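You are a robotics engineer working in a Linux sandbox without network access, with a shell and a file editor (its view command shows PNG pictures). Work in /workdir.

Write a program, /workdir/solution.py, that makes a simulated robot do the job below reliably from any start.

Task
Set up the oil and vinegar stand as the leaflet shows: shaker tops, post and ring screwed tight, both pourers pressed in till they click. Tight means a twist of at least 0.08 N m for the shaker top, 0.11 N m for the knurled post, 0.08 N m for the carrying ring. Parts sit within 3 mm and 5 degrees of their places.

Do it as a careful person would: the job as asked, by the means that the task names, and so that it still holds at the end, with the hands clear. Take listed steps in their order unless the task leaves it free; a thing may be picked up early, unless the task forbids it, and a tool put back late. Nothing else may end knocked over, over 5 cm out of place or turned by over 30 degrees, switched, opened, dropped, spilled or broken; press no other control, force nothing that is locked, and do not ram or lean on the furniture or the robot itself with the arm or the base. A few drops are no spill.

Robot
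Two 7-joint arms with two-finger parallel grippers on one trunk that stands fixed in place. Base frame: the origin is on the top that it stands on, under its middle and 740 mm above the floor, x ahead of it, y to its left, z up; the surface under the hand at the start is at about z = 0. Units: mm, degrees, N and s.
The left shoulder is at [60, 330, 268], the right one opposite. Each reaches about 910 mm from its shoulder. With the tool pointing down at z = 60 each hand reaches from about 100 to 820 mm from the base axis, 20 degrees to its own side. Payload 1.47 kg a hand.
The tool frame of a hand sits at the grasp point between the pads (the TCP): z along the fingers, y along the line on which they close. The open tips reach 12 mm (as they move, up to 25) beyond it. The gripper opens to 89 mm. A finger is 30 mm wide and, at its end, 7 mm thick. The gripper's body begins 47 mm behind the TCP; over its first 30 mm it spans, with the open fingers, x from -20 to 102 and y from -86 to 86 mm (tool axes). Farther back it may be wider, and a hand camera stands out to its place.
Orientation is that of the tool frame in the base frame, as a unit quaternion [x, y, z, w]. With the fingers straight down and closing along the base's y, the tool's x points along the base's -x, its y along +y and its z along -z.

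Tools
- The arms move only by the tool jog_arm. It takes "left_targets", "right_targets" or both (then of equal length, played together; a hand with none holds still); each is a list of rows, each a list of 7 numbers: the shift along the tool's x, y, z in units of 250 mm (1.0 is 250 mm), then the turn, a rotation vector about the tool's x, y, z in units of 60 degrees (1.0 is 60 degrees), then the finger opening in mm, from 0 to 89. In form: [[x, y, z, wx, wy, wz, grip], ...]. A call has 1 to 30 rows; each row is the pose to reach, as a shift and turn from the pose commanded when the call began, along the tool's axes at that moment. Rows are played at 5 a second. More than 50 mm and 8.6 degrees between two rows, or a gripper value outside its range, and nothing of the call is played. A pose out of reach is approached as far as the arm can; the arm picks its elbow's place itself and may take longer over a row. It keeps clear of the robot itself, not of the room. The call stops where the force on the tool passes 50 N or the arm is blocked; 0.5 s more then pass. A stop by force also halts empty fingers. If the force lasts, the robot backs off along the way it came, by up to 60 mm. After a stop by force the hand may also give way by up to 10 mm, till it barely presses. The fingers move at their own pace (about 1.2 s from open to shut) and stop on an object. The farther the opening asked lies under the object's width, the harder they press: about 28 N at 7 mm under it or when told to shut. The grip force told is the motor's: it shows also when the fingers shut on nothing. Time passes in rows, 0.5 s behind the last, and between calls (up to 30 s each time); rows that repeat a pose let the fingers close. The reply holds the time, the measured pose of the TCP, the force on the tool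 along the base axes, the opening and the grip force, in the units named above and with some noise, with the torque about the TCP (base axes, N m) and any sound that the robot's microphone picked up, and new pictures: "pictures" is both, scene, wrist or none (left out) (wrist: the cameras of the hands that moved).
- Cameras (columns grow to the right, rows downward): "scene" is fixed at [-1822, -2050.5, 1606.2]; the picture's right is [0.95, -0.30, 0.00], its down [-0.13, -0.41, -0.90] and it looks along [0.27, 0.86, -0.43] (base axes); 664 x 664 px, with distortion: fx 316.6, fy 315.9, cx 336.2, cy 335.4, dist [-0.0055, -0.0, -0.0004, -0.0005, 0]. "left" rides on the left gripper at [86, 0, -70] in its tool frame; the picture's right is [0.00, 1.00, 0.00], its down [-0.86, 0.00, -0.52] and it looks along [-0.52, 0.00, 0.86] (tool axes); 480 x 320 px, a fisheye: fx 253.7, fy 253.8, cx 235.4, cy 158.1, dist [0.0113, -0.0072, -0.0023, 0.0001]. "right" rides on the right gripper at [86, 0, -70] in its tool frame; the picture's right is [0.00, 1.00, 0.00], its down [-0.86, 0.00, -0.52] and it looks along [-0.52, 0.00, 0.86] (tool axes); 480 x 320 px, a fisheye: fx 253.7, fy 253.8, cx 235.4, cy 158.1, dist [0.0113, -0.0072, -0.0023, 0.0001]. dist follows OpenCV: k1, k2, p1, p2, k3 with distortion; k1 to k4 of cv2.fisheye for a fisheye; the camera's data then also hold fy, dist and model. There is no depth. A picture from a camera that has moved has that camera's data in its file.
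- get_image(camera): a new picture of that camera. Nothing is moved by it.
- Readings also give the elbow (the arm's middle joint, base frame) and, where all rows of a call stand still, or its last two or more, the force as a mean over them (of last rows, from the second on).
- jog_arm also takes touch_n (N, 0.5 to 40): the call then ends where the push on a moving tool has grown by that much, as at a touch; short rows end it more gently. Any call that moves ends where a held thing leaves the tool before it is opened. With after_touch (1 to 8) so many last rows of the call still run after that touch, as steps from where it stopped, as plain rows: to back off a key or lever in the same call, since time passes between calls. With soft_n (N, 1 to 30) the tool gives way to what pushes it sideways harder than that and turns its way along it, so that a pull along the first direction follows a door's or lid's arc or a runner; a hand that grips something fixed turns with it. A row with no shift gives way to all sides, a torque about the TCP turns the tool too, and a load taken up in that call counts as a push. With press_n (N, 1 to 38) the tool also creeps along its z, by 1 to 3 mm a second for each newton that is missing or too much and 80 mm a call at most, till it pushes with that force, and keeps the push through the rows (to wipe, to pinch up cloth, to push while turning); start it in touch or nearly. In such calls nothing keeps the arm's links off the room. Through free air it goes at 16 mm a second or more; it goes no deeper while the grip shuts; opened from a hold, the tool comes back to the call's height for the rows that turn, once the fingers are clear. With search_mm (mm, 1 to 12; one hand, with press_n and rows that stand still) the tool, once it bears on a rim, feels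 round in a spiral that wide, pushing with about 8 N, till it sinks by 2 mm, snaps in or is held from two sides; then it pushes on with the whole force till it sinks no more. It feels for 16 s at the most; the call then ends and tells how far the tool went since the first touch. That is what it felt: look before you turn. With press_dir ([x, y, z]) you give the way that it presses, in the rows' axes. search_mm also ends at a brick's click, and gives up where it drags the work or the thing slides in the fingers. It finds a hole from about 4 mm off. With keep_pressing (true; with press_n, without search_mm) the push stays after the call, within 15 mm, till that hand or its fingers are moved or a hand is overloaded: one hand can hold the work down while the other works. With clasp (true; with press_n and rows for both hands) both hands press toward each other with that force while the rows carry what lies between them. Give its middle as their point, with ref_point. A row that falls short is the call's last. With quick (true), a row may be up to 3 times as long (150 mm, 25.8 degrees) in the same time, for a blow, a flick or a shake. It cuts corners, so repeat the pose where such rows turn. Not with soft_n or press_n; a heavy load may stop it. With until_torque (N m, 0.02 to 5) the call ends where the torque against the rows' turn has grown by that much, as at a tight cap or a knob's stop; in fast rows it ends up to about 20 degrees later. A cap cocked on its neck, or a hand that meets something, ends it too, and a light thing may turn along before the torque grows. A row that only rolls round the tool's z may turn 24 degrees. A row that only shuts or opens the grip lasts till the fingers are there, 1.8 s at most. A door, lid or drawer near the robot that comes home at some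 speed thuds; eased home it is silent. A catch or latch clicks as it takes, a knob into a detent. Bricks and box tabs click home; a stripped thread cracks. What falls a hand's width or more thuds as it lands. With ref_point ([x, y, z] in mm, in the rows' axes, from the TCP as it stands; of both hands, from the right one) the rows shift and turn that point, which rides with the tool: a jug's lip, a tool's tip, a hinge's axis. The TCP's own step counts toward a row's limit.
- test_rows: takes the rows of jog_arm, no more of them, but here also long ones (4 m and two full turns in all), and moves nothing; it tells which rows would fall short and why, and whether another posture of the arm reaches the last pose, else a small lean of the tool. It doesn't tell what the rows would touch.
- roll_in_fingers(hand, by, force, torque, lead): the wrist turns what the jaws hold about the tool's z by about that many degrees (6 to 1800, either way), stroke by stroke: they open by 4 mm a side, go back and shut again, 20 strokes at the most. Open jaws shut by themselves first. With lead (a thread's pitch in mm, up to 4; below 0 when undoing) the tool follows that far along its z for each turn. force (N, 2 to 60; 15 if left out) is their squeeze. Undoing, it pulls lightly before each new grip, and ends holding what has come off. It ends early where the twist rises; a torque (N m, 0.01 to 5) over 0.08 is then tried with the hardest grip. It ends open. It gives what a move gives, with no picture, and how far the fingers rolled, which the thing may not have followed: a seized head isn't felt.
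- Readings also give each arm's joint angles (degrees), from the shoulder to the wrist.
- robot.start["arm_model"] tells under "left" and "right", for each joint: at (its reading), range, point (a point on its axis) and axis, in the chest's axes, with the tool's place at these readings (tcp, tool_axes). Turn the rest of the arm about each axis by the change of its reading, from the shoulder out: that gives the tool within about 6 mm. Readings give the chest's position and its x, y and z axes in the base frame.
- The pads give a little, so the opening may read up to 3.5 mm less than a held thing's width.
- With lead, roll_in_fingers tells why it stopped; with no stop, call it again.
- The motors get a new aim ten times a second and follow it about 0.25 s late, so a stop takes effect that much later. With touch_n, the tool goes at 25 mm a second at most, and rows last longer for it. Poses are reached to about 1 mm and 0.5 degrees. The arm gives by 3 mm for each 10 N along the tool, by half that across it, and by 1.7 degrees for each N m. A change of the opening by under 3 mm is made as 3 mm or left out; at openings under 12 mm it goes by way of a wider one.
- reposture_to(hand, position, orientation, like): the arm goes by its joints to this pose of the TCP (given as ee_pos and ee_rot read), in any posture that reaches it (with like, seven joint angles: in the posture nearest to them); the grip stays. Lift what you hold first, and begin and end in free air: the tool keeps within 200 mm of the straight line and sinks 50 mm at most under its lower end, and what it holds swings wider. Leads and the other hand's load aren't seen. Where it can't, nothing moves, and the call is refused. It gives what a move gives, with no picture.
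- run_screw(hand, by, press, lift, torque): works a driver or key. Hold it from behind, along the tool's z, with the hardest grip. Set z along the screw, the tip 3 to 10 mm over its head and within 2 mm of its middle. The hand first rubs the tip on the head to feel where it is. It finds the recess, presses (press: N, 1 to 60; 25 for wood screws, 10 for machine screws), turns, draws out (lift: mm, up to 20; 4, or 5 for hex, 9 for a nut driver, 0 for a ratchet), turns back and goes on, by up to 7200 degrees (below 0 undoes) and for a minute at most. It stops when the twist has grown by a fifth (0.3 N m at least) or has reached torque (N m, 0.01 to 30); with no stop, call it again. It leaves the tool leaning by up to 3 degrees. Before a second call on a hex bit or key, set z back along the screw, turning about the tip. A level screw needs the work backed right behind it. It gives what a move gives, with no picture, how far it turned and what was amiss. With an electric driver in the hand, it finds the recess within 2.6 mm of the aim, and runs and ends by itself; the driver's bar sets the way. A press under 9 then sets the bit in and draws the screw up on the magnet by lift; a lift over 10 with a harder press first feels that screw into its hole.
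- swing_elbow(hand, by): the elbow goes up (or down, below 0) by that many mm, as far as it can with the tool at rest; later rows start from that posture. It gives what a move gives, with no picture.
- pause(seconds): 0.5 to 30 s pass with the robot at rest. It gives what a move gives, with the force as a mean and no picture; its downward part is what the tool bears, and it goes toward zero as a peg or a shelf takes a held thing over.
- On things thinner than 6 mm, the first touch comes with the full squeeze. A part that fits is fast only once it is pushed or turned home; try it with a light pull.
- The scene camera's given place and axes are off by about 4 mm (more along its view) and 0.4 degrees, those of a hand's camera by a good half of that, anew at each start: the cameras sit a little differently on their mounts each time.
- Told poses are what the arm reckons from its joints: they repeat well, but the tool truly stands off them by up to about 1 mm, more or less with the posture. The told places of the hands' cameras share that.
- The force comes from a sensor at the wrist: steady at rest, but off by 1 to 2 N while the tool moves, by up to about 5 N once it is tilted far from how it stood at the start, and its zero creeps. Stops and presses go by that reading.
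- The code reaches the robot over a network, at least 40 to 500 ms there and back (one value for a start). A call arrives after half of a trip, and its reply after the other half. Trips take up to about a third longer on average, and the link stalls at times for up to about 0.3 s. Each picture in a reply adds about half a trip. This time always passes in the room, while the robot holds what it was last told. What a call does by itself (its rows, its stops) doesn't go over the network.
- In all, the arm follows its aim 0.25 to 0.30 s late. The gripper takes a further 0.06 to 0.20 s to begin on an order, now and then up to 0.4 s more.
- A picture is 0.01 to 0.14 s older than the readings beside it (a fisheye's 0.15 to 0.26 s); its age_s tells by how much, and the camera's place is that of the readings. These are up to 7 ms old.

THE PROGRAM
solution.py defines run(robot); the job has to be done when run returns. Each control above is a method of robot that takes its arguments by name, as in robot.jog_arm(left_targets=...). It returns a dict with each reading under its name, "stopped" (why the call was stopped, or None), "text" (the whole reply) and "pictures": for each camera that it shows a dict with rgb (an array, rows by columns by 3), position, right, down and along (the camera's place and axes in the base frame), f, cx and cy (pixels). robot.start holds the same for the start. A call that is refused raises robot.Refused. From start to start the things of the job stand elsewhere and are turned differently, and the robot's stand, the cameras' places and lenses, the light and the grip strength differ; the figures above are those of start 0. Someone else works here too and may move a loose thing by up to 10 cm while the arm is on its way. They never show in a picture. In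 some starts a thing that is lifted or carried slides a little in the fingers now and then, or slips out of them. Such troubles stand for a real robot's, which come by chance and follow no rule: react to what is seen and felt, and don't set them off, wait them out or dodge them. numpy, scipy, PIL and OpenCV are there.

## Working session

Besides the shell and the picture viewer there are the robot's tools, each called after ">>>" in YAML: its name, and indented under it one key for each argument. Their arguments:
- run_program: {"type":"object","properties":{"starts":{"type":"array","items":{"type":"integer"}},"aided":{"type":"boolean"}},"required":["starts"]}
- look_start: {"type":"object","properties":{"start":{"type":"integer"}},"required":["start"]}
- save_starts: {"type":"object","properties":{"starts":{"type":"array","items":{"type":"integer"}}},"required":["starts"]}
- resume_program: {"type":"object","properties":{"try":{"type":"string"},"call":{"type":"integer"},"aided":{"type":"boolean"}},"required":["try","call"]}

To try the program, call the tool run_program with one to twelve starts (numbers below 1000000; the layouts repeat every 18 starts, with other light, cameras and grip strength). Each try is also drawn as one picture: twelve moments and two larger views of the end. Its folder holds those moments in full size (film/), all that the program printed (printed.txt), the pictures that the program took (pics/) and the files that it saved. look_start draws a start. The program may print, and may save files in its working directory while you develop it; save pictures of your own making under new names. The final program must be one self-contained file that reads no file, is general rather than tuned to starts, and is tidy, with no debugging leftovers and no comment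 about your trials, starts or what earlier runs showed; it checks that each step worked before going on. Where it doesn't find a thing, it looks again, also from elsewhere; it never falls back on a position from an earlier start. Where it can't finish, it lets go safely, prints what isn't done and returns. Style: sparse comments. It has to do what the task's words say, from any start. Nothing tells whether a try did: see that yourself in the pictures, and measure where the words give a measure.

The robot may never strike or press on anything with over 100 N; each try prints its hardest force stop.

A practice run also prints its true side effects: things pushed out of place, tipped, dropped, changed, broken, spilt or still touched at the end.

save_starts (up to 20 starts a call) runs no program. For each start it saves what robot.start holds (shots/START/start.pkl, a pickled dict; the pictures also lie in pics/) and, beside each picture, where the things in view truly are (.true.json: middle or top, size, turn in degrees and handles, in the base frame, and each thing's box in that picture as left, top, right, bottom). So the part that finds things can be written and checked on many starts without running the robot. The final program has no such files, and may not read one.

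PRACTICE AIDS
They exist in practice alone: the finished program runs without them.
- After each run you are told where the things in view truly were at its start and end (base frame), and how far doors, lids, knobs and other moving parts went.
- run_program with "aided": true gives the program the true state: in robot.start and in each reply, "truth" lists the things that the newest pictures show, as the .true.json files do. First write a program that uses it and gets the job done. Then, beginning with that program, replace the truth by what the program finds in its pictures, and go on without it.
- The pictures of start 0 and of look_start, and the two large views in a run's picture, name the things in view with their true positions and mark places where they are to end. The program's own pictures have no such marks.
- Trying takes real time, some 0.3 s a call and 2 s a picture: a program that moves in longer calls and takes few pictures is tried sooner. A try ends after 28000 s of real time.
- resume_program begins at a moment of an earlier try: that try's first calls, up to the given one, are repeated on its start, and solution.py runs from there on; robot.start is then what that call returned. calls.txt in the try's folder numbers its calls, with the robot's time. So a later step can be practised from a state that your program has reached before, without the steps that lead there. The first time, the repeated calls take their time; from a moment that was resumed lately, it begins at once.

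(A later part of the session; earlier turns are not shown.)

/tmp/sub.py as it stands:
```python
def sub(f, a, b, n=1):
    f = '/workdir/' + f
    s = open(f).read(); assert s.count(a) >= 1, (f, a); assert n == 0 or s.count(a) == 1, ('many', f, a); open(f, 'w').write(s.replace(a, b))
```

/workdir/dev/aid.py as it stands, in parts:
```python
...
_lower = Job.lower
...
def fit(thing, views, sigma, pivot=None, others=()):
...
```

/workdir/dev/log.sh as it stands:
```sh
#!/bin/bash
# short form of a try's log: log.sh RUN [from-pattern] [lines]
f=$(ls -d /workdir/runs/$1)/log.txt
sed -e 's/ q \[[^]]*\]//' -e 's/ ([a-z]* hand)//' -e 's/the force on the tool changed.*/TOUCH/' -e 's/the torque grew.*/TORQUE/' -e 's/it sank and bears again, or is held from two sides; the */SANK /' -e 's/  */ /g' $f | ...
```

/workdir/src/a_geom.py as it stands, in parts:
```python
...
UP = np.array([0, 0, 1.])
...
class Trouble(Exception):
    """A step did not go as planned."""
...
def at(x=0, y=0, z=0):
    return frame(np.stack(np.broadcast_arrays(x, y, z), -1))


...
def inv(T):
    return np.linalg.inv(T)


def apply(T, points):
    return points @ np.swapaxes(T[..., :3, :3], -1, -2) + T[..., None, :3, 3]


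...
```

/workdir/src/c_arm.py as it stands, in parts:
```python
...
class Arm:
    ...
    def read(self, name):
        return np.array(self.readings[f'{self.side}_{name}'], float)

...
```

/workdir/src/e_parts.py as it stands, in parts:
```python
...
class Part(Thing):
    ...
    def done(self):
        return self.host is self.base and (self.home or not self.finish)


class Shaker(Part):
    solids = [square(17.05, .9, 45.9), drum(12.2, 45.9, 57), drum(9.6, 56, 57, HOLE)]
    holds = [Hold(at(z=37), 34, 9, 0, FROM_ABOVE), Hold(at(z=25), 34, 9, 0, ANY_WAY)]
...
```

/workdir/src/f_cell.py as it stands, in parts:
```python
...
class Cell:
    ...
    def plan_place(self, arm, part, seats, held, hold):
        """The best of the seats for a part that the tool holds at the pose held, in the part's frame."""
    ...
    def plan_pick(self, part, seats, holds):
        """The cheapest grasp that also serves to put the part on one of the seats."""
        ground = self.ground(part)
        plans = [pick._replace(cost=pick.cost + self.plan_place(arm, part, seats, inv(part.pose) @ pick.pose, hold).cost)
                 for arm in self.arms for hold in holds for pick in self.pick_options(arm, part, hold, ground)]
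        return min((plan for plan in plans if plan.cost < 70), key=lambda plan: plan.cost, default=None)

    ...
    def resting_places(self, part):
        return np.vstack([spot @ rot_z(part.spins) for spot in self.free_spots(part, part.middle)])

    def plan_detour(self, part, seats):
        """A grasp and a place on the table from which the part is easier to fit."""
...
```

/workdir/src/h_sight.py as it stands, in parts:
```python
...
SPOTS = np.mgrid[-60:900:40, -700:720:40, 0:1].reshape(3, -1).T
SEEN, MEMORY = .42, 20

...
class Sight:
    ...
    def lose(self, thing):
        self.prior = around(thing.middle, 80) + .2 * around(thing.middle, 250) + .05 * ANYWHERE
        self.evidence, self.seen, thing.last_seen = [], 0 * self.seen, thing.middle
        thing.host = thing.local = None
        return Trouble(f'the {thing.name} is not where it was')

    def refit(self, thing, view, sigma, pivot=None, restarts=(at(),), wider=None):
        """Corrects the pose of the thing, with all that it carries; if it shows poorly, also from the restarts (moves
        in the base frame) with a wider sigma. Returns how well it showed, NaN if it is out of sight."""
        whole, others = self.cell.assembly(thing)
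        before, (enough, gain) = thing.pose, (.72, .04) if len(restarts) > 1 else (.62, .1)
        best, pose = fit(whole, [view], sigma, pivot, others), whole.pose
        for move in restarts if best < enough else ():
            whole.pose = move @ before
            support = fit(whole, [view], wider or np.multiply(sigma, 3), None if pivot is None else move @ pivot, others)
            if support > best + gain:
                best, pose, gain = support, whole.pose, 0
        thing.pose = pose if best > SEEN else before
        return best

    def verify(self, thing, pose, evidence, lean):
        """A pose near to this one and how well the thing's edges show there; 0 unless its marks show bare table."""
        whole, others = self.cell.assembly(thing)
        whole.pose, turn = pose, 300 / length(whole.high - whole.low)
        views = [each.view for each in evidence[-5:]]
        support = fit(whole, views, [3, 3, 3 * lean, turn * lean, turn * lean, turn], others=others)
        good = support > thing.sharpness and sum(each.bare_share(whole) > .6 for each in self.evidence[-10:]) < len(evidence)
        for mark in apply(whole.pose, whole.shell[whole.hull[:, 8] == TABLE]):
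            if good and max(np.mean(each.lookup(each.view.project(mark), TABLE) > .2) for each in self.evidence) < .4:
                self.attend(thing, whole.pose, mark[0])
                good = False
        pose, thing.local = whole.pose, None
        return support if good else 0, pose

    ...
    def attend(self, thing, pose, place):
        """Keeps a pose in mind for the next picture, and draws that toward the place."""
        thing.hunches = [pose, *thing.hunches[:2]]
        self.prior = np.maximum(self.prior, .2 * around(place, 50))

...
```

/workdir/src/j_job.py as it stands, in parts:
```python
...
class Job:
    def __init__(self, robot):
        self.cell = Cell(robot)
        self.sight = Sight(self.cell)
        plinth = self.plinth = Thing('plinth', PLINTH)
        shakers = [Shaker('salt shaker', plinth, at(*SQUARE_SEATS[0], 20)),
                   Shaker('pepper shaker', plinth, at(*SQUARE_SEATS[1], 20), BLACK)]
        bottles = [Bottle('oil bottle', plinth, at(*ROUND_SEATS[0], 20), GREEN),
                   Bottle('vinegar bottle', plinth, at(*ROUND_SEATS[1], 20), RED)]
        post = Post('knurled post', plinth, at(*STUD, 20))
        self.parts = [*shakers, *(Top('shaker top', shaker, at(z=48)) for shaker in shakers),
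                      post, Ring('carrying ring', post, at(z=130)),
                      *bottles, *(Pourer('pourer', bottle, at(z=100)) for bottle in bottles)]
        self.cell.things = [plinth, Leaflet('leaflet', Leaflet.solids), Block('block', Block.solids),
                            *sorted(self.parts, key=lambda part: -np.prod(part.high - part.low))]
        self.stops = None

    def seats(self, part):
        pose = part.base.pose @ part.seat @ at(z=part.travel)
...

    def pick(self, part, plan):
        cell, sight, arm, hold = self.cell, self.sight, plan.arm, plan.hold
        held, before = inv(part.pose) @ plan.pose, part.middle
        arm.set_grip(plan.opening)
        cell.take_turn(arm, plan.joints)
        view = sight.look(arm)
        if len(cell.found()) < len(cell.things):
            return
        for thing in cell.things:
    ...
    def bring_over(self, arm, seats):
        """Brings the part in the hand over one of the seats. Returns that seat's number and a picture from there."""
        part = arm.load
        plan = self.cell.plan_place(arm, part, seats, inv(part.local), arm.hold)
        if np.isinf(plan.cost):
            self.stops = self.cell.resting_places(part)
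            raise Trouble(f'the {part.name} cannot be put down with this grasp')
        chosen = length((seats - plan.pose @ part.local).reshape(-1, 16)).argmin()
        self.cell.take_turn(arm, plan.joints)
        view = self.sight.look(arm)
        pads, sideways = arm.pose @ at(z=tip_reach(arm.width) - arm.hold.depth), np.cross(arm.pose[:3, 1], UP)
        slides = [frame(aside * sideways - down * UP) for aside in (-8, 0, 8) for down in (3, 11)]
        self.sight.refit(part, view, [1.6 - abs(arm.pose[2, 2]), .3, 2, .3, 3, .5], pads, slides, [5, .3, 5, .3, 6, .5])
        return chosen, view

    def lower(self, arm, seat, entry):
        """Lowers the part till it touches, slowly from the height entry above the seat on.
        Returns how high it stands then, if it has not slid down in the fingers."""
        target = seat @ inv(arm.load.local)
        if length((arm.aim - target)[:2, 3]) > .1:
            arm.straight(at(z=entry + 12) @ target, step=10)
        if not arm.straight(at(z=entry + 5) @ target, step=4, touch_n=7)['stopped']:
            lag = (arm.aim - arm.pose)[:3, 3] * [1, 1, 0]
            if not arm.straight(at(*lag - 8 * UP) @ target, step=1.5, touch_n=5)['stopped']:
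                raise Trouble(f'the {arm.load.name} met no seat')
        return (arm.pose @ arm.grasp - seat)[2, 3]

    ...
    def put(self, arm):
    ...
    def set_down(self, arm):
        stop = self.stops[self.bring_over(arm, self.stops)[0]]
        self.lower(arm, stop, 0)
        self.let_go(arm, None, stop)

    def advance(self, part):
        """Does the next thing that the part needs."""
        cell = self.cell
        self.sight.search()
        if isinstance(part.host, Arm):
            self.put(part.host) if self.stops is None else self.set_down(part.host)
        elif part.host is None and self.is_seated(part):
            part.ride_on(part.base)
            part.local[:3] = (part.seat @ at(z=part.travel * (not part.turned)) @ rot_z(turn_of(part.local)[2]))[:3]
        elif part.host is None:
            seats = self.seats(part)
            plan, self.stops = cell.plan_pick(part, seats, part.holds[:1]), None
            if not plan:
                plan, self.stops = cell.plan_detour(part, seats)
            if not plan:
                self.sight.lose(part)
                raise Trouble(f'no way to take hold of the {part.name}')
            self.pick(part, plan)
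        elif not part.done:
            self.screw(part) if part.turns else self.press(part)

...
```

View /tmp/m.png

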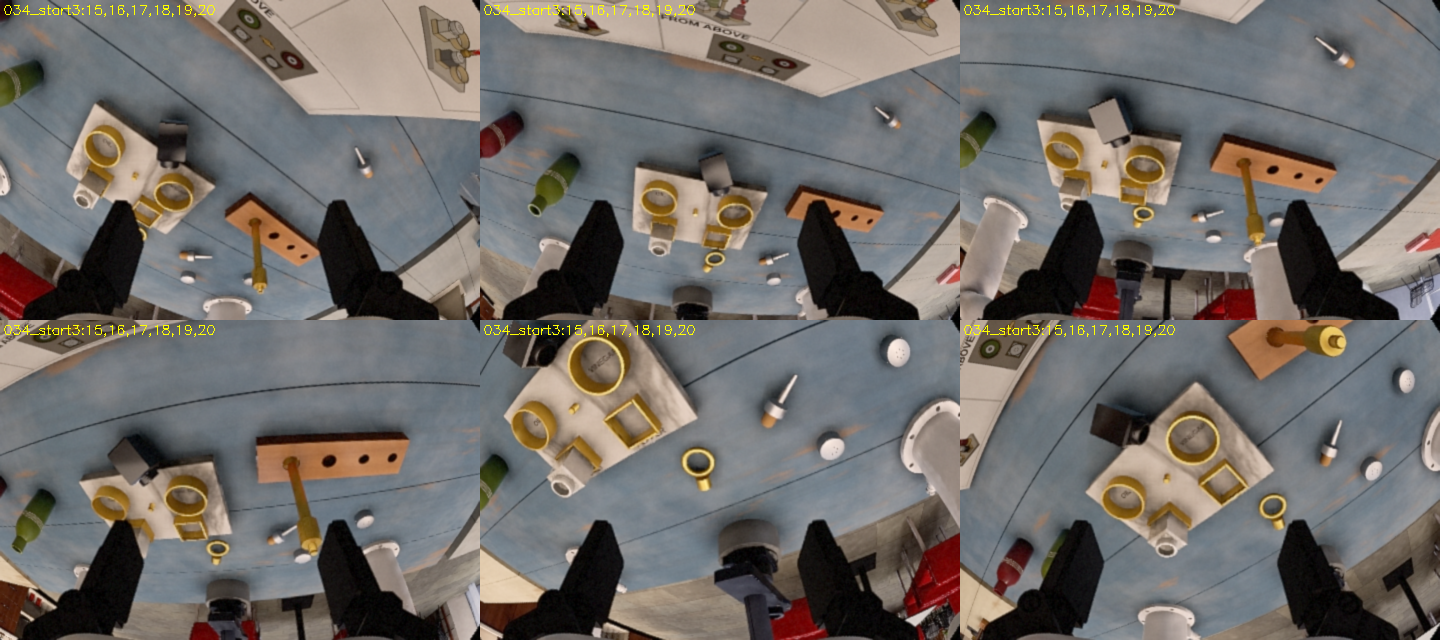

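```bash
cd /workdir && cat > /tmp/e.py <<'EOF'
exec(open('/tmp/sub.py').read())
sub('src/h_sight.py', '''        before, (enough, gain) = thing.pose, (.72, .04) if len(restarts) > 1 else (.62, .1)
        best, pose = fit(whole, [view], sigma, pivot, others), whole.pose
        for move in restarts if best < enough else ():
''', '''        before, gain = thing.pose, .13
        best, pose = fit(whole, [view], sigma, pivot, others), whole.pose
        for move in restarts if best < CLEAR else ():
''')
sub('src/h_sight.py', "SEEN, MEMORY = .42, 20", "SEEN, CLEAR, MEMORY = .42, .66, 20")
sub('src/h_sight.py', '''        for mark in apply(whole.pose''', '''        if good and support < CLEAR and thing.handled and len(self.evidence) < 8:
            self.attend(thing, whole.pose, whole.middle)
            good = False
        for mark in apply(whole.pose''')
sub('src/j_job.py', '''        part = arm.load
        plan = self.cell.plan_place(arm, part, seats, inv(part.local), arm.hold)
''', '''        part = arm.load
        part.local = arm.grasp
        plan = self.cell.plan_place(arm, part, seats, inv(part.local), arm.hold)
''')
sub('src/j_job.py', "def lower(self, arm, seat, entry):", "def lower(self, arm, seat, entry, beyond=8):")
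sub('src/j_job.py', "at(*lag - 8 * UP) @ target", "at(*lag - beyond * UP) @ target")
sub('src/j_job.py', "self.lower(arm, stop, 0)", "self.lower(arm, stop, 0, 25)")
sub('dev/aid.py', "def lower(self, arm, seat, entry):\n    h = _lower(self, arm, seat, entry)", "def lower(self, arm, seat, *a):\n    h = _lower(self, arm, seat, *a)")
sub('src/j_job.py', '''        if isinstance(part.host, Arm):
            self.put(part.host) if self.stops is None else self.set_down(part.host)
''', '''        if isinstance(part.host, Arm):
            self.puts += 1
            if self.puts > 3:
                self.stops = cell.resting_places(part)
            self.put(part.host) if self.stops is None else self.set_down(part.host)
''')
sub('src/j_job.py', '''            seats = self.seats(part)
            plan, self.stops = cell.plan_pick(part, seats, part.holds[:1]), None
            if not plan:
                plan, self.stops = cell.plan_detour(part, seats)
            if not plan:
                self.sight.lose(part)
                raise Trouble(f'no way to take hold of the {part.name}')
            self.pick(part, plan)
''', '''            (plan, self.stops), self.puts = self.plan_grasp(part), 0
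            self.pick(part, plan)
''')
sub('src/j_job.py', '''    def pick(self, part, plan):''', '''    def plan_grasp(self, part):
        """A grasp on the part or its loose twin, and the places to set it down at if that grasp cannot fit it."""
        cell, seats = self.cell, self.seats(part)
        for detour in False, True:
            for twin in (each for each in self.parts if each.name == part.name and each.host is None):
                part.trade_places(twin)
                plan, stops = cell.plan_detour(part, seats) if detour else (cell.plan_pick(part, seats, part.holds[:1]), None)
                if plan:
                    return plan, stops
                part.trade_places(twin)
        self.sight.lose(part)
        raise Trouble(f'no way to take hold of the {part.name}')

    def pick(self, part, plan):''')
sub('src/j_job.py', "        self.stops = None\n\n    def seats", "        self.stops, self.puts = None, 0\n\n    def seats")
sub('src/e_parts.py', '''        return self.host is self.base and (self.home or not self.finish)
''', '''        return self.host is self.base and (self.home or not self.finish)

    def trade_places(self, twin):
        self.local, twin.local, self.handled, twin.handled = twin.local, self.local, twin.handled, self.handled
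''')
EOF
python /tmp/e.py && dev/build.sh aid; dev/log.sh 034_start5 "VIEW 9" 45 | cut -c1-170
```

```text
1734 solution.py
VIEW 9 pick right cpu 10
 fit pepper shaker 0.88 moved [-0.6 -0.6 0. ] [0. 0. 5.8] truth [184.0, 147.0, 29.0] -42.0 0 err [ 0.2 0.3 -0.1]
 110 r jog2 [184. 146.9 97.3] w 60.0 F [-0.1 0. 0.3] Tz 0.00 
 113 r jog9 {'touch_n': 7} [184.4 147. 52.6] w 60.0 F [-0.3 0. 0.3] Tz 0.00 
 115 r jog1 [184.3 146.8 52.4] w 34.0 F [-0.4 -0.3 0.4] Tz 0.01 
 118 r jog7 [183.9 146.9 77.9] w 34.0 F [-0.2 0.1 -0.8] Tz 0.00 
 120 r rep [345.6 36.7 242.2] w 34.0 F [-0.3 0.1 -0.2] Tz -0.01 
 122 r rep [ 362.9 -196.6 112.8] w 34.0 F [-0.2 -0.1 -0.8] Tz 0.00 
VIEW 10 bring_over right cpu 10
 fit pepper shaker 0.82 moved [-0.5 0.1 -3.6] [ 0.8 0.7 -0.1] truth [363.0, -196.0, 86.0] -135.0 0 err [-0.1 -0.1 0.1]
 fit plinth 0.91 moved [ 0.3 0.9 -0.2] [0. 0. 0.2] truth [357.0, -138.0, 20.0] -45.0 0 err [ 0.2 0.3 18.3]
 127 r jog1 [ 363.6 -195. 103.8] w 34.0 F [-0.4 0.1 -0.1] Tz 0.00 
 128 r jog2 {'touch_n': 7} [ 363.6 -195. 97.3] w 34.0 F [-0.3 0.3 -0.6] Tz 0.00 
 131 r jog20 {'touch_n': 5} [ 363.4 -194.3 86.6] w 34.0 F [-2. 2.7 -1. ] Tz 0.02 row 10: TOUCH
 dab pepper shaker h 14.4 fit 10.7
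 133 r jog2 [ 364. -195.4 106.3] w 34.0 F [-0.5 0. -0.8] Tz 0.00 
 134 r jog1 [ 364.4 -196.3 104.4] w 34.0 F [-0.2 0.3 -0.6] Tz 0.00 
 135 r jog2 {'touch_n': 7} [ 364.8 -196.4 97.9] w 34.0 F [-0.3 0.3 -0.6] Tz 0.00 
 138 r jog20 {'touch_n': 5} [ 364.8 -196.4 91.3] w 34.0 F [0. 0.2 1. ] Tz -0.01 row 7: TOUCH
 dab pepper shaker h 19.1 fit 15.5
 139 r jog2 [ 364.7 -196.3 110.5] w 34.0 F [-0.2 -0.1 -0.7] Tz -0.01 
 140 r jog1 [ 362.7 -194.2 103.6] w 34.0 F [ 0. -0.2 -0.6] Tz 0.00 
 142 r jog2 {'touch_n': 7} [ 362.8 -194.3 97.5] w 34.0 F [-0.2 0.2 -0.4] Tz 0.00 
 146 r jog20 {'touch_n': 5} [ 363. -193.4 76.3] w 34.0 F [-0.6 -0.3 0.7] Tz 0.01 row 17: TOUCH
 dab pepper shaker h 4.1 fit 0.5
dabs pepper shaker 3
 148 r jog1 [ 363. -193.4 76.2] w 44.0 F [-0.2 -0.1 0.3] Tz 0.00 
 150 r jog3 [ 362.1 -192.4 136.7] w 44.0 F [-0.4 0. -0.1] Tz 0.00 
VIEW 11 check_seated right cpu 11
 fit plinth 0.88 moved [ 0.4 0.4 -0.4] [0. 0. 0.1] truth [357.0, -138.0, 20.0] -45.0 0 err [ 0.6 0.7 18.1]
 fit pepper shaker 0.82 moved [-0. 0.1 -0.4] [-0.6 -0.3 0.1] truth [364.0, -195.0, 49.0] -135.0 0 err [ 0.1 0.4 -0.8]
 154 l jog1 [418.1 266.5 486.4] w 59.2 F [0. 0.3 0.3] Tz -0.02 
 156 r rep [ 442.6 -353.8 250.7] w 44.0 F [ 0.1 0.3 -0.1] Tz 0.00 
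 159 r rep [ 396.6 -535.6 371.2] w 44.0 F [-0.3 0. 0.2] Tz 0.00 
 161 r rep [ 242.1 -644.2 487.1] w 44.0 F [-0.1 0. 0. ] Tz 0.00 
 164 l rep [536.2 93.6 315.4] w 59.2 F [-0.6 0.2 0.4] Tz -0.01 
 165 l rep [505.2 -85.3 88.5] w 59.2 F [0.1 0.5 0.4] Tz -0.01 
VIEW 12 pick left cpu 11
 fit plinth 0.9 moved [-1.9 -0.8 0. ] [ 0. 0. -0.4] truth [357.0, -138.0, 20.0] -45.0 0 err [-1.3 -0. 18.1]
 fit leaflet 0.7 moved [-1.1 0.6 0. ] [ 0. -0. -0.1] truth [626.0, 13.0, 133.0] -44.0 0 err [-2.7 2.3 0. ]
 fit block 0.93 moved [-2.1 -1.4 -0. ] [0. 0. 0.2] truth [599.0, -235.0, 10.0] -29.0 0 err [-0.5 -0.5 0. ]
 fit shaker top 0.66 moved [-1.8 -1.7 0. ] [0. 0. 0.] truth [504.0, -87.0, 9.0] 79.0 0 err [-0.1 -1. -0.7]
 170 l jog1 [503.8 -88.2 73.1] w 59.2 F [-0.2 0. 0.3] Tz -0.02 
 173 l jog9 {'touch_n': 7} [504.1 -88.1 28.3] w 59.2 F [0. 0.2 0.6] Tz -0.01 
 175 l jog1 [504. -88.1 28.5] w 32.8 F [-0.3 0.1 0.7] Tz -0.01 
```

>>> run_program:
  starts: [5,8,10,14,15,16]
  aided: true

```text
start 5: the program ran to its end; ended at 842 s after 414 calls; force stops 0; side effects: none; picture: runs/035_start5/film.png
truly, at the start (base frame, mm): salt shaker middle [232.0, -69.0, 29.0], turned 56.0 degrees; pepper shaker middle [184.0, 147.0, 29.0], turned -42.0 degrees; oil bottle middle [300.0, 33.0, 58.0], turned 63.0 degrees; vinegar bottle middle [164.0, -44.0, 58.0], turned 142.0 degrees; shaker top middle [504.0, -87.0, 9.0], turned 79.0 degrees; shaker top middle [315.0, -281.0, 9.0], turned -86.0 degrees; knurled post middle [546.0, -206.0, 75.0], turned -29.0 degrees; carrying ring middle [537.0, -409.0, 7.0], turned -136.0 degrees; pourer middle [449.0, -266.0, 11.0], turned -35.0 degrees; pourer middle [683.0, -408.0, 11.0], turned 81.0 degrees; leaflet middle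 [626.0, 13.0, 133.0], turned -44.0 degrees; marble plinth middle [357.0, -138.0, 20.0], turned -45.0 degrees; fittings block middle [599.0, -235.0, 10.0], turned -29.0 degrees
truly, at the end (base frame, mm): salt shaker middle [300.0, -132.0, 49.0], turned 45.0 degrees; pepper shaker middle [364.0, -195.0, 49.0], turned -135.0 degrees; oil bottle middle [338.0, -75.0, 78.0], turned 19.0 degrees; vinegar bottle middle [420.0, -157.0, 78.0], turned -156.0 degrees; shaker top middle [364.0, -195.0, 77.0], turned -108.0 degrees; shaker top middle [300.0, -132.0, 77.0], turned 69.0 degrees; knurled post middle [366.0, -129.0, 90.0], turned -1.0 degrees; carrying ring middle [366.0, -129.0, 179.0], turned 133.0 degrees; pourer middle [420.0, -157.0, 151.0], turned -45.0 degrees
10 dabs pepper shaker 3
22 stopped in row 7 (right hand): the held thing left the tool; the commanded pose is now the measured one
22 lose knurled post in back_off [ 546.  -206.6  100.6] truth [546.0, -206.0, 75.0] -29.0 0 err [ 0.  -0.6 25.6]
24 refound knurled post 2 [0.92, 0.9, 0.9, 0.86] [ 546.6 -207.3   74.8] 0.0 truth [546.0, -207.0, 75.0] -30.0 0 err [ 0.6 -0.3 -0.2]
51 The stand is set up.
51 cpu 32.646463737

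start 8: the program ran to its end; ended at 1022 s after 615 calls; force stops 1, the hardest at 86 N; side effects: none; picture: runs/035_start8/film.png
truly, at the start (base frame, mm): salt shaker middle [199.0, 226.0, 29.0], turned 98.0 degrees; pepper shaker middle [171.0, -161.0, 29.0], turned 32.0 degrees; oil bottle middle [77.0, -105.0, 58.0], turned -68.0 degrees; vinegar bottle middle [101.0, 138.0, 58.0], turned 40.0 degrees; shaker top middle [394.0, 13.0, 9.0], turned -156.0 degrees; shaker top middle [544.0, -281.0, 9.0], turned -104.0 degrees; knurled post middle [415.0, -117.0, 75.0], turned -45.0 degrees; carrying ring middle [333.0, -223.0, 7.0], turned -67.0 degrees; pourer middle [485.0, -94.0, 11.0], turned -42.0 degrees; pourer middle [416.0, -201.0, 11.0], turned -37.0 degrees; leaflet middle [545.0, 126.0, 133.0], turned -58.0 degrees; fittings block middle [457.0, -159.0, 10.0], turned -45.0 degrees; marble plinth middle [251.0, -32.0, 20.0], turned -45.0 degrees
truly, at the end (base frame, mm): salt shaker middle [194.0, -25.0, 49.0], turned 134.0 degrees; pepper shaker middle [258.0, -89.0, 49.0], turned 45.0 degrees; oil bottle middle [231.0, 30.0, 78.0], turned 52.0 degrees; vinegar bottle middle [313.0, -51.0, 78.0], turned -117.0 degrees; shaker top middle [258.0, -89.0, 77.0], turned 65.0 degrees; shaker top middle [194.0, -25.0, 77.0], turned -143.0 degrees; knurled post middle [260.0, -23.0, 90.0], turned 7.0 degrees; carrying ring middle [260.0, -23.0, 179.0], turned -46.0 degrees; pourer middle [313.0, -51.0, 151.0], turned 28.0 degrees; pourer middle [231.0, 30.0, 151.0], turned 85.0 degrees; leaflet middle [546.0, 127.0, 133.0], turned -58.0 degrees
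14 the shaker top met no seat
37 stopped (left hand): the held thing left the tool; the commanded pose is now the measured one
37 lose vinegar bottle in back_off [364.7   2.2 204. ] truth [101.0, 138.0, 58.0] 40.0 0 err [ 263.7 -135.8  146. ]
45 refound vinegar bottle 8 [0.53, 0.47, 0.46, 0.0] [482.5 -64.   19.8] 91.0 truth [486.0, -50.0, 21.0] 172.0 92 err [ -3.5 -14.   -1.2]
45 BAD FIND vinegar bottle [0.53, 0.47, 0.46, 0.0] [482.5 -64.   19.8] truth [486.0, -50.0, 21.0] 172.0 92 err [ -3.5 -14.   -1.2]
48 lose vinegar bottle in pick [ 606.8 -300.4   58. ] 
48 the vinegar bottle is not where it was
57 lose pourer in look [493.7 -91.8  11. ] 
68 not found: vinegar bottle
80 refound vinegar bottle 20 [0.51, 0.0, 0.0, 0.0] [ 620.1 -337.6   23. ] 90.0 
80 stopped (right hand): the force on the tool passed its limit at 86 N (the readings are from after the stop); the commanded pose is now the measured one
81 lose vinegar bottle in look [ 620.1 -337.6   23. ] truth [618.0, -208.0, 22.0] 0.0 91 err [   2.1 -129.6    1. ]
83 refound vinegar bottle 2 [0.8, 0.78, 0.77, 0.76] [ 618.2 -207.5   23. ] 90.0 truth [618.0, -208.0, 22.0] 0.0 91 err [0.2 0.5 1. ]
97 The stand is set up.
97 cpu 136.398626884

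start 10: the program ran to its end; ended at 640 s after 404 calls; force stops 0; side effects: none; picture: runs/035_start10/film.png
truly, at the start (base frame, mm): salt shaker middle [380.0, 238.0, 29.0], turned 57.0 degrees; pepper shaker middle [378.0, 174.0, 29.0], turned -9.0 degrees; oil bottle middle [182.0, 106.0, 58.0], turned -152.0 degrees; vinegar bottle middle [455.0, -26.0, 58.0], turned -63.0 degrees; shaker top middle [183.0, -311.0, 9.0], turned -91.0 degrees; shaker top middle [386.0, -230.0, 9.0], turned 155.0 degrees; knurled post middle [290.0, -259.0, 75.0], turned -86.0 degrees; carrying ring middle [160.0, -128.0, 7.0], turned -135.0 degrees; pourer middle [491.0, -430.0, 11.0], turned 135.0 degrees; pourer middle [438.0, -123.0, 11.0], turned -177.0 degrees; leaflet middle [620.0, -136.0, 133.0], turned -93.0 degrees; marble plinth middle [305.0, -50.0, 20.0], turned -90.0 degrees; fittings block middle [294.0, -319.0, 10.0], turned -86.0 degrees; water glass middle [695.0, -570.0, 45.0], turned -65.0 degrees
truly, at the end (base frame, mm): salt shaker middle [270.0, -5.0, 49.0], turned 89.0 degrees; pepper shaker middle [269.0, -95.0, 49.0], turned 1.0 degrees; oil bottle middle [336.0, 7.0, 78.0], turned -124.0 degrees; vinegar bottle middle [336.0, -108.0, 78.0], turned -173.0 degrees; shaker top middle [269.0, -95.0, 77.0], turned 45.0 degrees; shaker top middle [270.0, -5.0, 77.0], turned -58.0 degrees; knurled post middle [317.0, -50.0, 90.0], turned -67.0 degrees; carrying ring middle [317.0, -50.0, 179.0], turned -90.0 degrees; pourer middle [336.0, -108.0, 151.0], turned -61.0 degrees; pourer middle [336.0, 7.0, 151.0], turned 31.0 degrees
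7 dabs salt shaker 3
12 lose shaker top in pick [ 386.8 -229.9    8.3] truth [386.0, -230.0, 9.0] 155.0 0 err [ 0.8  0.1 -0.7]
12 the shaker top is not where it was
14 refound shaker top 2 [0.88, 0.84, 0.7, 0.7] [ 440.3 -235.1    8.4] 0.0 truth [439.0, -236.0, 9.0] 157.0 0 err [ 1.3  0.9 -0.6]
51 The stand is set up.
51 cpu 31.343667423000003

start 14: the program ran to its end; ended at 760 s after 392 calls; force stops 0; side effects: none; picture: runs/035_start14/film.png
truly, at the start (base frame, mm): salt shaker middle [107.0, 3.0, 29.0], turned -96.0 degrees; pepper shaker middle [185.0, -148.0, 29.0], turned 60.0 degrees; oil bottle middle [340.0, 135.0, 58.0], turned 91.0 degrees; vinegar bottle middle [214.0, -40.0, 58.0], turned 88.0 degrees; shaker top middle [343.0, -356.0, 9.0], turned 94.0 degrees; shaker top middle [711.0, -308.0, 9.0], turned 141.0 degrees; knurled post middle [530.0, -285.0, 75.0], turned -42.0 degrees; carrying ring middle [489.0, -313.0, 7.0], turned 35.0 degrees; pourer middle [401.0, -459.0, 11.0], turned 62.0 degrees; pourer middle [657.0, -461.0, 11.0], turned -128.0 degrees; leaflet middle [692.0, -7.0, 133.0], turned -38.0 degrees; marble plinth middle [392.0, -173.0, 20.0], turned -45.0 degrees; fittings block middle [574.0, -326.0, 10.0], turned -42.0 degrees
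truly, at the end (base frame, mm): salt shaker middle [335.0, -167.0, 49.0], turned -46.0 degrees; pepper shaker middle [399.0, -230.0, 49.0], turned 45.0 degrees; oil bottle middle [373.0, -111.0, 78.0], turned 9.0 degrees; vinegar bottle middle [455.0, -193.0, 78.0], turned 164.0 degrees; shaker top middle [335.0, -167.0, 77.0], turned -40.0 degrees; shaker top middle [399.0, -230.0, 77.0], turned -90.0 degrees; knurled post middle [401.0, -165.0, 90.0], turned -34.0 degrees; carrying ring middle [401.0, -165.0, 179.0], turned -49.0 degrees; pourer middle [373.0, -111.0, 151.0], turned 105.0 degrees; pourer middle [455.0, -193.0, 151.0], turned -45.0 degrees
51 The stand is set up.
51 cpu 31.300333523

start 15: the program ran to its end; ended at 610 s after 393 calls; force stops 0; side effects: none; picture: runs/035_start15/film.png
truly, at the start (base frame, mm): salt shaker middle [278.0, 133.0, 29.0], turned -73.0 degrees; pepper shaker middle [100.0, 32.0, 29.0], turned 1.0 degrees; oil bottle middle [425.0, 17.0, 58.0], turned 117.0 degrees; vinegar bottle middle [218.0, 215.0, 58.0], turned 102.0 degrees; shaker top middle [459.0, -298.0, 9.0], turned 122.0 degrees; shaker top middle [349.0, -181.0, 9.0], turned 13.0 degrees; knurled post middle [395.0, -121.0, 75.0], turned -43.0 degrees; carrying ring middle [617.0, -215.0, 7.0], turned -145.0 degrees; pourer middle [534.0, -127.0, 11.0], turned -5.0 degrees; leaflet middle [435.0, 273.0, 133.0], turned -56.0 degrees; fittings block middle [439.0, -161.0, 10.0], turned -43.0 degrees; marble plinth middle [251.0, -32.0, 20.0], turned -45.0 degrees
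truly, at the end (base frame, mm): salt shaker middle [194.0, -26.0, 49.0], turned -46.0 degrees; pepper shaker middle [257.0, -89.0, 49.0], turned 46.0 degrees; oil bottle middle [231.0, 30.0, 78.0], turned 107.0 degrees; vinegar bottle middle [314.0, -51.0, 78.0], turned 144.0 degrees; shaker top middle [194.0, -26.0, 77.0], turned 16.0 degrees; shaker top middle [257.0, -89.0, 77.0], turned -152.0 degrees; knurled post middle [260.0, -23.0, 90.0], turned -50.0 degrees; carrying ring middle [260.0, -23.0, 179.0], turned -44.0 degrees; pourer middle [231.0, 30.0, 151.0], turned 165.0 degrees; pourer middle [314.0, -51.0, 151.0], turned -30.0 degrees; leaflet middle [435.0, 273.0, 133.0], turned -56.0 degrees
18 lose shaker top in look [ 349.5 -182.     8.4] truth [288.0, -229.0, 9.0] 7.0 0 err [61.5 47.  -0.6]
52 The stand is set up.
52 cpu 31.055322237

start 16: the program ran to its end; ended at 942 s after 456 calls; force stops 0; side effects: none; picture: runs/035_start16/film.png
truly, at the start (base frame, mm): salt shaker middle [804.0, -127.0, 29.0], turned 159.0 degrees; pepper shaker middle [750.0, -2.0, 29.0], turned -121.0 degrees; oil bottle middle [574.0, 184.0, 58.0], turned 34.0 degrees; vinegar bottle middle [631.0, -97.0, 58.0], turned -83.0 degrees; shaker top middle [506.0, 138.0, 9.0], turned 175.0 degrees; shaker top middle [285.0, -181.0, 9.0], turned -38.0 degrees; knurled post middle [269.0, -56.0, 75.0], turned -179.0 degrees; carrying ring middle [529.0, -140.0, 7.0], turned 77.0 degrees; pourer middle [252.0, 78.0, 11.0], turned -40.0 degrees; pourer middle [443.0, -174.0, 11.0], turned -1.0 degrees; leaflet middle [559.0, -318.0, 133.0], turned 179.0 degrees; marble plinth middle [450.0, -5.0, 20.0], turned -180.0 degrees; fittings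 block middle [209.0, -57.0, 10.0], turned -179.0 degrees
truly, at the end (base frame, mm): salt shaker middle [495.0, 31.0, 49.0], turned 89.0 degrees; pepper shaker middle [405.0, 31.0, 49.0], turned 1.0 degrees; oil bottle middle [509.0, -35.0, 78.0], turned -151.0 degrees; vinegar bottle middle [392.0, -35.0, 78.0], turned -120.0 degrees; shaker top middle [405.0, 31.0, 77.0], turned -19.0 degrees; shaker top middle [495.0, 31.0, 77.0], turned 146.0 degrees; knurled post middle [450.0, -17.0, 90.0], turned -149.0 degrees; carrying ring middle [450.0, -17.0, 179.0], turned 2.0 degrees; pourer middle [392.0, -35.0, 151.0], turned 104.0 degrees; pourer middle [509.0, -35.0, 151.0], turned 45.0 degrees; leaflet middle [559.0, -318.0, 133.0], turned 179.0 degrees
3 BAD FIND vinegar bottle [0.41, 0.0] [ 104.3 -473.2   58. ] truth [631.0, -97.0, 58.0] -83.0 0 err [-526.7 -376.2   -0. ]
4 BAD FIND shaker top [0.64, 0.0, 0.0, 0.0] [ -33.7 -333.     8.3] truth [285.0, -181.0, 9.0] -38.0 0 err [-318.7 -152.    -0.7]
17 lose shaker top in plan_grasp [ -33.7 -333.     8.3] truth [495.0, 31.0, 77.0] 146.0 0 err [-528.7 -364.   -68.7]
17 no way to take hold of the shaker top
18 no free way for the right arm
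19 no free way for the right arm
38 lose vinegar bottle in plan_grasp [ 104.3 -473.2   58. ] truth [631.0, -97.0, 58.0] -83.0 0 err [-526.7 -376.2   -0. ]
38 no way to take hold of the vinegar bottle
41 reposture_to was refused: it found no way there; nothing moved
58 The stand is set up.
58 cpu 79.368808823
```

```bash
cd /workdir && dev/log.sh 035_start8 "VIEW 37" 330 | grep -v "cal 0\|jog1 \|fit plinth" | awk '!/ rep /' | cut -c1-170 | awk '/^VIEW/{printf "%s ", $2; next} {print}'; dev/log.sh 035_start8 "VIEW 80" 18
```

```text
37  fit vinegar bottle 0.69 moved [-1.7 0.1 0. ] [0. 0. 0.] truth [101.0, 138.0, 58.0] 40.0 0 err [-0.4 -0.8 0. ]
 480 l jog9 {'touch_n': 7} [100.7 134.2 123.2] w 47.6 F [-0.4 0.1 0. ] Tz -0.03 
 484 l jog7 [100.4 134.6 147.2] w 21.6 F [-0.4 0.1 -1.9] Tz -0.03 
stopped: the held thing left the tool; the commanded pose is now the measured one
lose vinegar bottle in back_off [364.7 2.2 204. ] truth [101.0, 138.0, 58.0] 40.0 0 err [ 263.7 -135.8 146. ]
38  fit pourer 0.61 moved [4.8 5.8 0. ] [-0. 0. 1.] truth [530.0, -113.0, 11.0] 43.0 90 err [-38.8 22.7 0. ]
 fit pourer 0.46 moved [8.9 9. 0. ] [-0. -0. 9.4] truth [530.0, -113.0, 11.0] 43.0 90 err [-37.4 22.3 0. ]
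39 40  fit pourer 0.28 moved [2.6 2.3 0. ] [-0. -0. 2.2] truth [530.0, -113.0, 11.0] 43.0 90 err [-37. 24.1 0. ]
 fit pourer 0.56 moved [7. 5.4 0. ] [-0. -0. 15.3] truth [530.0, -113.0, 11.0] 43.0 90 err [-36.3 21.2 0. ]
41 42 43 44 45 refound vinegar bottle 8 [0.53, 0.47, 0.46, 0.0] [482.5 -64. 19.8] 91.0 truth [486.0, -50.0, 21.0] 172.0 92 err [ -3.5 -14. -1.2]
BAD FIND vinegar bottle [0.53, 0.47, 0.46, 0.0] [482.5 -64. 19.8] truth [486.0, -50.0, 21.0] 172.0 92 err [ -3.5 -14. -1.2]
46  fit leaflet 0.35 moved [ 4.7 -0.3 0. ] [ 0. -0. 2.3] truth [546.0, 127.0, 133.0] -58.0 0 err [ 1.6 -3.5 0. ]
 fit leaflet 0.97 moved [9.3 5.7 0. ] [ 0. -0. 0.3] truth [546.0, 127.0, 133.0] -58.0 0 err [6.3 2.6 0. ]
 fit block 0.99 moved [-1.6 -0.4 0. ] [0. 0. 0.1] truth [457.0, -159.0, 10.0] -45.0 0 err [-0.3 -1. -0. ]
 fit pourer 0.27 moved [ 2.8 -2.2 0. ] [-0. -0. -0.4] truth [530.0, -113.0, 11.0] 43.0 90 err [-33.4 19.2 0. ]
 fit pourer 0.36 moved [18.4 11. 0. ] [-0. -0. -6.] truth [530.0, -113.0, 11.0] 43.0 90 err [-16.4 35. 0. ]
 fit vinegar bottle 0.44 moved [-2. 2.7 0. ] [-0. -0. 2.] truth [486.0, -50.0, 21.0] 172.0 92 err [ -3.7 -12. -1.2]
 fit vinegar bottle 0.44 moved [-10.6 -19.8 0. ] [-0. 0. 2.6] truth [486.0, -50.0, 21.0] 172.0 92 err [-11.7 -34.7 -1.2]
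 576 l jog9 {'touch_n': 7} [475.6 -66.5 36.5] w 70.8 F [-0.5 0. -0.8] Tz -0.04 
 581 l jog7 [475.7 -66.5 61.4] w 45.2 F [-0.5 0.5 -2. ] Tz -0.07 
47  fit vinegar bottle 0.1 moved [ 3.4 -0.4 1.5] [-0.8 -5.4 0.1] truth [607.0, -300.0, 92.0] -34.0 177 err [-2.8 0.1 12.6]
 fit vinegar bottle 0.14 moved [-6.9 0.8 11.2] [-0.4 -3.7 -0. ] truth [607.0, -300.0, 92.0] -34.0 177 err [-3.5 -0. 19.4]
 fit vinegar bottle 0.13 moved [-1.4 0.1 4.6] [ -1.3 -11.1 0. ] truth [607.0, -300.0, 92.0] -34.0 177 err [-5.4 0.2 3.8]
 fit vinegar bottle 0.07 moved [ 4.2 -0.4 7.4] [-0.8 -7.4 -0. ] truth [607.0, -300.0, 92.0] -34.0 177 err [-4.1 0. 15.2]
 fit vinegar bottle 0.18 moved [15.3 -1.7 4.4] [ -1.8 -15.6 -0. ] truth [607.0, -300.0, 92.0] -34.0 177 err [-1.1 -0.2 2.7]
 fit vinegar bottle 0.07 moved [ 7.9 -1. 6.1] [-0.3 -1.2 0.1] truth [607.0, -300.0, 92.0] -34.0 177 err [-2. -0.1 14.4]
 fit vinegar bottle 0.05 moved [ 6.4 -0.8 9.1] [0.1 1.6 0. ] truth [607.0, -300.0, 92.0] -34.0 177 err [-0.7 -0.3 9.5]
 590 l jog11 {'touch_n': 7} [ 590.3 -298.1 76.7] w 44.8 F [-0.1 -0.8 -2.1] Tz 0.09 row 11: TOUCH
 dab vinegar bottle h 11.8 fit 11.8
 592 l jog3 [ 538.1 -292.1 106.8] w 55.2 F [-0.2 -0.7 -2.3] Tz 0.11 
48  fit pourer 0.16 moved [-2.1 -2.4 0. ] [-0. -0. -0.2] 
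 fit pourer 0.35 moved [24. 7.8 0. ] [-0. -0. -1.7] 
 fit vinegar bottle 0.24 moved [-5.9 6.7 0. ] [ 0. 0. -0.] 
 fit vinegar bottle 0.32 moved [-7.2 6.4 0. ] [ 0. 0. -0.] 
lose vinegar bottle in pick [ 606.8 -300.4 58. ] 
the vinegar bottle is not where it was
49 50 51 52  fit pourer 0.28 moved [4.6 5.2 0. ] [-0. -0. 0.3] 
 fit pourer 0.41 moved [14.4 -6.6 0. ] [-0. -0. -6.2] 
53  fit pourer 0.17 moved [ 0.2 -0.3 0. ] [-0. -0. -0.3] 
 fit pourer 0.4 moved [22.2 -5.7 0. ] [-0. -0. -8.] 
54  fit pourer 0.16 moved [-0.2 0.1 0. ] [-0. -0. 0.1] 
 fit pourer 0.36 moved [12.3 11.3 0. ] [-0. -0. -4.3] 
55 56  fit pourer 0.26 moved [ 1.9 -1.8 0. ] [-0. -0. -0.5] 
 fit pourer 0.41 moved [9.2 1.5 0. ] [ -0. -0. -15.3] 
57  fit pourer 0.23 moved [-1. -2.1 0. ] [-0. -0. -0.6] 
 fit pourer 0.28 moved [15.8 1.1 0. ] [-0. -0. -6.4] 
lose pourer in look [493.7 -91.8 11. ] 
58  found pourer 2 [0.84, 0.82] [ 531. -115.8 11. ] 90.0 
59 60 61 62 63 64 65 66 67 68 not found: vinegar bottle
69 70 71 72 73 74 75 76 77 78 79 80 refound vinegar bottle 20 [0.51, 0.0, 0.0, 0.0] [ 620.1 -337.6 23. ] 90.0 
stopped: the force on the tool passed its limit at 86 N (the readings are from after the stop); the commanded pose is now the measured one
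 842 r jog2 [ 626.5 -290.1 171.9] w 48.0 F [-0.2 -0.2 -0.1] Tz 0.02 {'stops so far': '1, the hardest at 86 N'}
81  fit vinegar bottle 0.08 moved [-0.7 4.3 0. ] [ 0. 0. -2.2] truth [618.0, -208.0, 22.0] 0.0 91 err [ 3.6 -124.8 1. ]
 fit vinegar bottle 0.11 moved [33. 4. 0.] [0. 0. 8.6] truth [618.0, -208.0, 22.0] 0.0 91 err [ 26.8 -128.4 1. ]
lose vinegar bottle in look [ 620.1 -337.6 23. ] truth [618.0, -208.0, 22.0] 0.0 91 err [ 2.1 -129.6 1. ]
82 83 refound vinegar bottle 2 [0.8, 0.78, 0.77, 0.76] [ 618.2 -207.5 23. ] 90.0 truth [618.0, -208.0, 22.0] 0.0 91 err [0.2 0.5 1. ]
84  fit block 1.0 moved [-0. -0.2 0. ] [0. 0. 0.2] truth [457.0, -159.0, 10.0] -45.0 0 err [-0.3 -1.2 -0. ]
 fit vinegar bottle 0.53 moved [-1.6 -3.8 0. ] [ 0. -0. 0.8] truth [618.0, -208.0, 22.0] 0.0 91 err [-0.5 -3.3 1. ]
 fit vinegar bottle 0.54 moved [-1.6 -3.8 0. ] [ 0. -0. 0.8] truth [618.0, -208.0, 22.0] 0.0 91 err [-0.5 -3.4 1. ]
 864 r jog9 {'touch_n': 7} [ 620.8 -269.3 36.8] w 47.6 F [-0.1 -0.2 -0.1] Tz 0.00 {'stops so far': '1, the hardest at 86 N'}
 868 r jog7 [ 621.2 -270. 62.7] w 21.6 F [-0.2 -0.2 -1.4] Tz -0.01 {'stops so far': '1, the hardest at 86 N'}
85  fit vinegar bottle 0.71 moved [-0.3 1. -0.5] [ 0.3 -0.2 0.1] truth [311.0, -51.0, 119.0] -116.0 1 err [1.1 0. 3.1]
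 878 r jog2 [327.1 -54.6 168.4] w 21.6 F [-0.1 0.1 -1.7] Tz 0.03 {'stops so far': '1, the hardest at 86 N'}
 879 r jog2 {'touch_n': 7} [327.1 -54.4 160.8] w 21.6 F [ 0.2 0.1 -1.5] Tz 0.05 {'stops so far': '1, the hardest at 86 N'}
 883 r jog23 {'touch_n': 5} [327.5 -55. 140.4] w 21.6 F [ 0. 0. -0.1] Tz 0.04 row 17: TOUCH
 dab vinegar bottle h 4.4 fit 3.9
 885 r jog5 [328.1 -54.9 140.2] w 21.6 F [ 0.8 -1.1 7.8] Tz 0.08 {'stops so far': '1, the hardest at 86 N'}
 888 r jog3 [383.5 -70.1 152.4] w 32.0 F [-0.1 0. -0.1] Tz 0.02 {'stops so far': '1, the hardest at 86 N'}
86  fit vinegar bottle 0.8 moved [ 0.1 0.1 -0.2] [0.1 0.2 0.1] truth [313.0, -51.0, 78.0] -117.0 0 err [-0.6 0.3 0.1]
87  fit block 0.98 moved [0.2 0.6 0. ] [ 0. 0. -0.2] truth [457.0, -159.0, 10.0] -45.0 0 err [-0.1 -0.6 -0. ]
 fit pourer 0.59 moved [ 0.8 -0.1 0. ] [0. 0. 0.2] truth [416.0, -201.0, 11.0] -37.0 90 err [ 0.3 -0.3 0. ]
 fit pourer 0.56 moved [ 0.7 -0.1 0. ] [0. 0. 0.1] truth [416.0, -201.0, 11.0] -37.0 90 err [ 0.2 -0.3 0. ]
 907 l jog9 {'touch_n': 7} [ 410.9 -203.9 30.1] w 32.8 F [ 0.2 -0.3 -0.1] Tz 0.00 {'stops so far': '1, the hardest at 86 N'}
 910 l jog7 [ 410.3 -203. 54.6] w 22.0 F [ 0.2 -0.3 -1.2] Tz -0.01 {'stops so far': '1, the hardest at 86 N'}
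88  fit pourer 0.76 moved [-0.2 0.5 -0.9] [-0.7 0.4 -0. ] truth [231.0, 32.0, 193.0] 87.0 1 err [-1. -0.1 -1.4]
 fit oil bottle 0.88 moved [ 0. -0. 0.] [ 0. 0. -0.] truth [231.0, 31.0, 78.0] 52.0 0 err [-1.5 -0.5 -0. ]
 919 l jog2 [234.4 48.6 183.3] w 21.6 F [ 1.5 -1.4 -2.4] Tz -0.20 {'stops so far': '1, the hardest at 86 N'}
 920 l jog2 {'touch_n': 7} [234.2 49. 176.3] w 21.6 F [ 1.6 -1.7 -2.1] Tz -0.22 {'stops so far': '1, the hardest at 86 N'}
 924 l jog19 {'touch_n': 5} [235.2 48.6 155.3] w 21.6 F [ 1.6 -1.3 -0.7] Tz -0.24 row 17: TOUCH
 dab pourer h 0.1 fit -0.8
 926 l jog3 [250.6 106.8 155.8] w 32.4 F [ 1.8 -1.4 -1.9] Tz -0.25 {'stops so far': '1, the hardest at 86 N'}
89  fit pourer 0.74 moved [ 0. 0.1 -1.6] [-0.3 -0.1 0. ] truth [231.0, 30.0, 152.0] 87.0 0 err [-1.8 -0.2 -1.7]
90  fit pourer 0.76 moved [-0.4 0.1 0. ] [0. 0. 0.] truth [231.0, 30.0, 152.0] 87.0 0 err [ 0.3 -1.1 -0. ]
 940 l jog9 {'touch_n': 7} [231. 28.8 178.3] w 13.2 F [ 1.1 -0.6 -0.4] Tz -0.02 {'stops so far': '1, the hardest at 86 N'}
 950 l jog8 [230.4 30.5 238.8] w 13.2 F [ 0.6 -0.5 -0.3] Tz -0.02 {'stops so far': '1, the hardest at 86 N'}
91  fit pourer 0.83 moved [-0.1 -0. -0.1] [ 0.1 -0.2 -0. ] truth [231.0, 30.0, 151.0] 85.0 0 err [ 0.5 -0.8 -0.1]
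92  fit leaflet 1.0 moved [-3.7 -4.3 0. ] [ 0. 0. -0.4] truth [546.0, 127.0, 133.0] -58.0 0 err [ 2.6 -1.7 0. ]
 fit block 1.0 moved [0.3 1.1 0. ] [0. 0. 0.3] truth [457.0, -159.0, 10.0] -45.0 0 err [ 0.2 0.5 -0. ]
 fit pourer 0.63 moved [-0.7 2.4 0. ] [-0. -0. -0.4] truth [530.0, -113.0, 11.0] 43.0 90 err [ 0.5 -0.3 0. ]
 fit pourer 0.65 moved [-0.8 2.4 0. ] [-0. -0. -0.5] truth [530.0, -113.0, 11.0] 43.0 90 err [ 0.4 -0.3 0. ]
 967 r jog9 {'touch_n': 7} [ 528.6 -111.4 27.6] w 48.0 F [-0.5 -0.1 0.1] Tz 0.01 {'stops so far': '1, the hardest at 86 N'}
 970 r jog7 [ 528.4 -111.4 53.3] w 21.6 F [-0.1 -0.1 0. ] Tz 0.01 {'stops so far': '1, the hardest at 86 N'}
93  fit pourer 0.79 moved [-0.4 0.7 -0.2] [ 0.7 0.9 -0. ] truth [314.0, -53.0, 193.0] 29.0 0 err [ 0.5 0.6 -0.8]
 fit vinegar bottle 0.85 moved [ 0. -0. -0.] [ 0. 0. -0.] truth [313.0, -51.0, 78.0] -117.0 0 err [-0.5 0.7 0. ]
 979 r jog2 [326.8 -58.8 182.6] w 21.6 F [ 0.2 0. -0.4] Tz 0.04 {'stops so far': '1, the hardest at 86 N'}
 980 r jog2 {'touch_n': 7} [326.9 -59. 175.9] w 21.6 F [-0.2 -0.3 -0.3] Tz -0.02 {'stops so far': '1, the hardest at 86 N'}
 984 r jog19 {'touch_n': 5} [327.1 -59.2 155.1] w 21.6 F [ 0.2 -0.4 1.2] Tz -0.02 row 17: TOUCH
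 dab pourer h -0.3 fit -0.4
 986 r jog3 [379.5 -89.5 156.2] w 31.2 F [-0.2 0.1 -0.1] Tz 0.02 {'stops so far': '1, the hardest at 86 N'}
94  fit pourer 0.84 moved [ 0.1 -0.1 -0.7] [ 0.1 0.5 -0. ] truth [313.0, -51.0, 152.0] 28.0 0 err [-0.6 0.7 -0.7]
95  fit pourer 0.86 moved [-0.6 0.6 0. ] [0. 0. 0.] truth [313.0, -51.0, 152.0] 28.0 0 err [ 0.4 0.3 -0.3]
 999 r jog9 {'touch_n': 7} [313.8 -50.8 177.8] w 13.2 F [-0.3 0. 0.4] Tz 0.01 {'stops so far': '1, the hardest at 86 N'}
VIEW 80 search left cpu 123
refound vinegar bottle 20 [0.51, 0.0, 0.0, 0.0] [ 620.1 -337.6 23. ] 90.0 
 832 r jog1 [ 338.9 -563.9 486.4] w 48.0 F [-0.3 0.1 0.2] Tz 0.01 
 834 l rep [417.6 267.3 487.2] w 88.8 F [ 0.6 -0.5 -0.4] Tz -0.01 
 836 r rep [ 542.5 -478.9 315.8] w 48.0 F [-0.1 0.1 0.1] Tz 0.02 
 838 r rep [ 619.2 -302.7 135. ] w 50.4 F [-0.2 -0.9 0.7] Tz 0.01 stopped: the force on the tool passed its limit at 86 N (the r {'stops so far': '1, the hardest at 86 N'}
stopped: the force on the tool passed its limit at 86 N (the readings are from after the stop); the commanded pose is now the measured one
 842 r jog2 [ 626.5 -290.1 171.9] w 48.0 F [-0.2 -0.2 -0.1] Tz 0.02 {'stops so far': '1, the hardest at 86 N'}
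 843 r jog1 [ 626.6 -290.6 172. ] w 48.0 F [-0.1 -0.4 0. ] Tz 0.01 {'stops so far': '1, the hardest at 86 N'}
 844 r rep [ 625.7 -280.3 97.3] w 48.0 F [-0.1 0.1 0.2] Tz 0.02 {'stops so far': '1, the hardest at 86 N'}
VIEW 81 pick right cpu 126
 fit vinegar bottle 0.08 moved [-0.7 4.3 0. ] [ 0. 0. -2.2] truth [618.0, -208.0, 22.0] 0.0 91 err [ 3.6 -124.8 1. ]
 fit vinegar bottle 0.11 moved [33. 4. 0.] [0. 0. 8.6] truth [618.0, -208.0, 22.0] 0.0 91 err [ 26.8 -128.4 1. ]
lose vinegar bottle in look [ 620.1 -337.6 23. ] truth [618.0, -208.0, 22.0] 0.0 91 err [ 2.1 -129.6 1. ]
 847 r jog1 [ 625.7 -280.6 97.3] w 88.8 F [-0.2 0.1 0.3] Tz 0.02 {'stops so far': '1, the hardest at 86 N'}
 849 r rep [ 660.2 -272.9 284.7] w 88.8 F [-0.2 -0.2 -0.1] Tz 0.01 {'stops so far': '1, the hardest at 86 N'}
VIEW 82 search right cpu 126
 851 r rep [ 596.9 -268. 289. ] w 88.8 F [-0.4 0. -0.1] Tz 0.00 {'stops so far': '1, the hardest at 86 N'}
```

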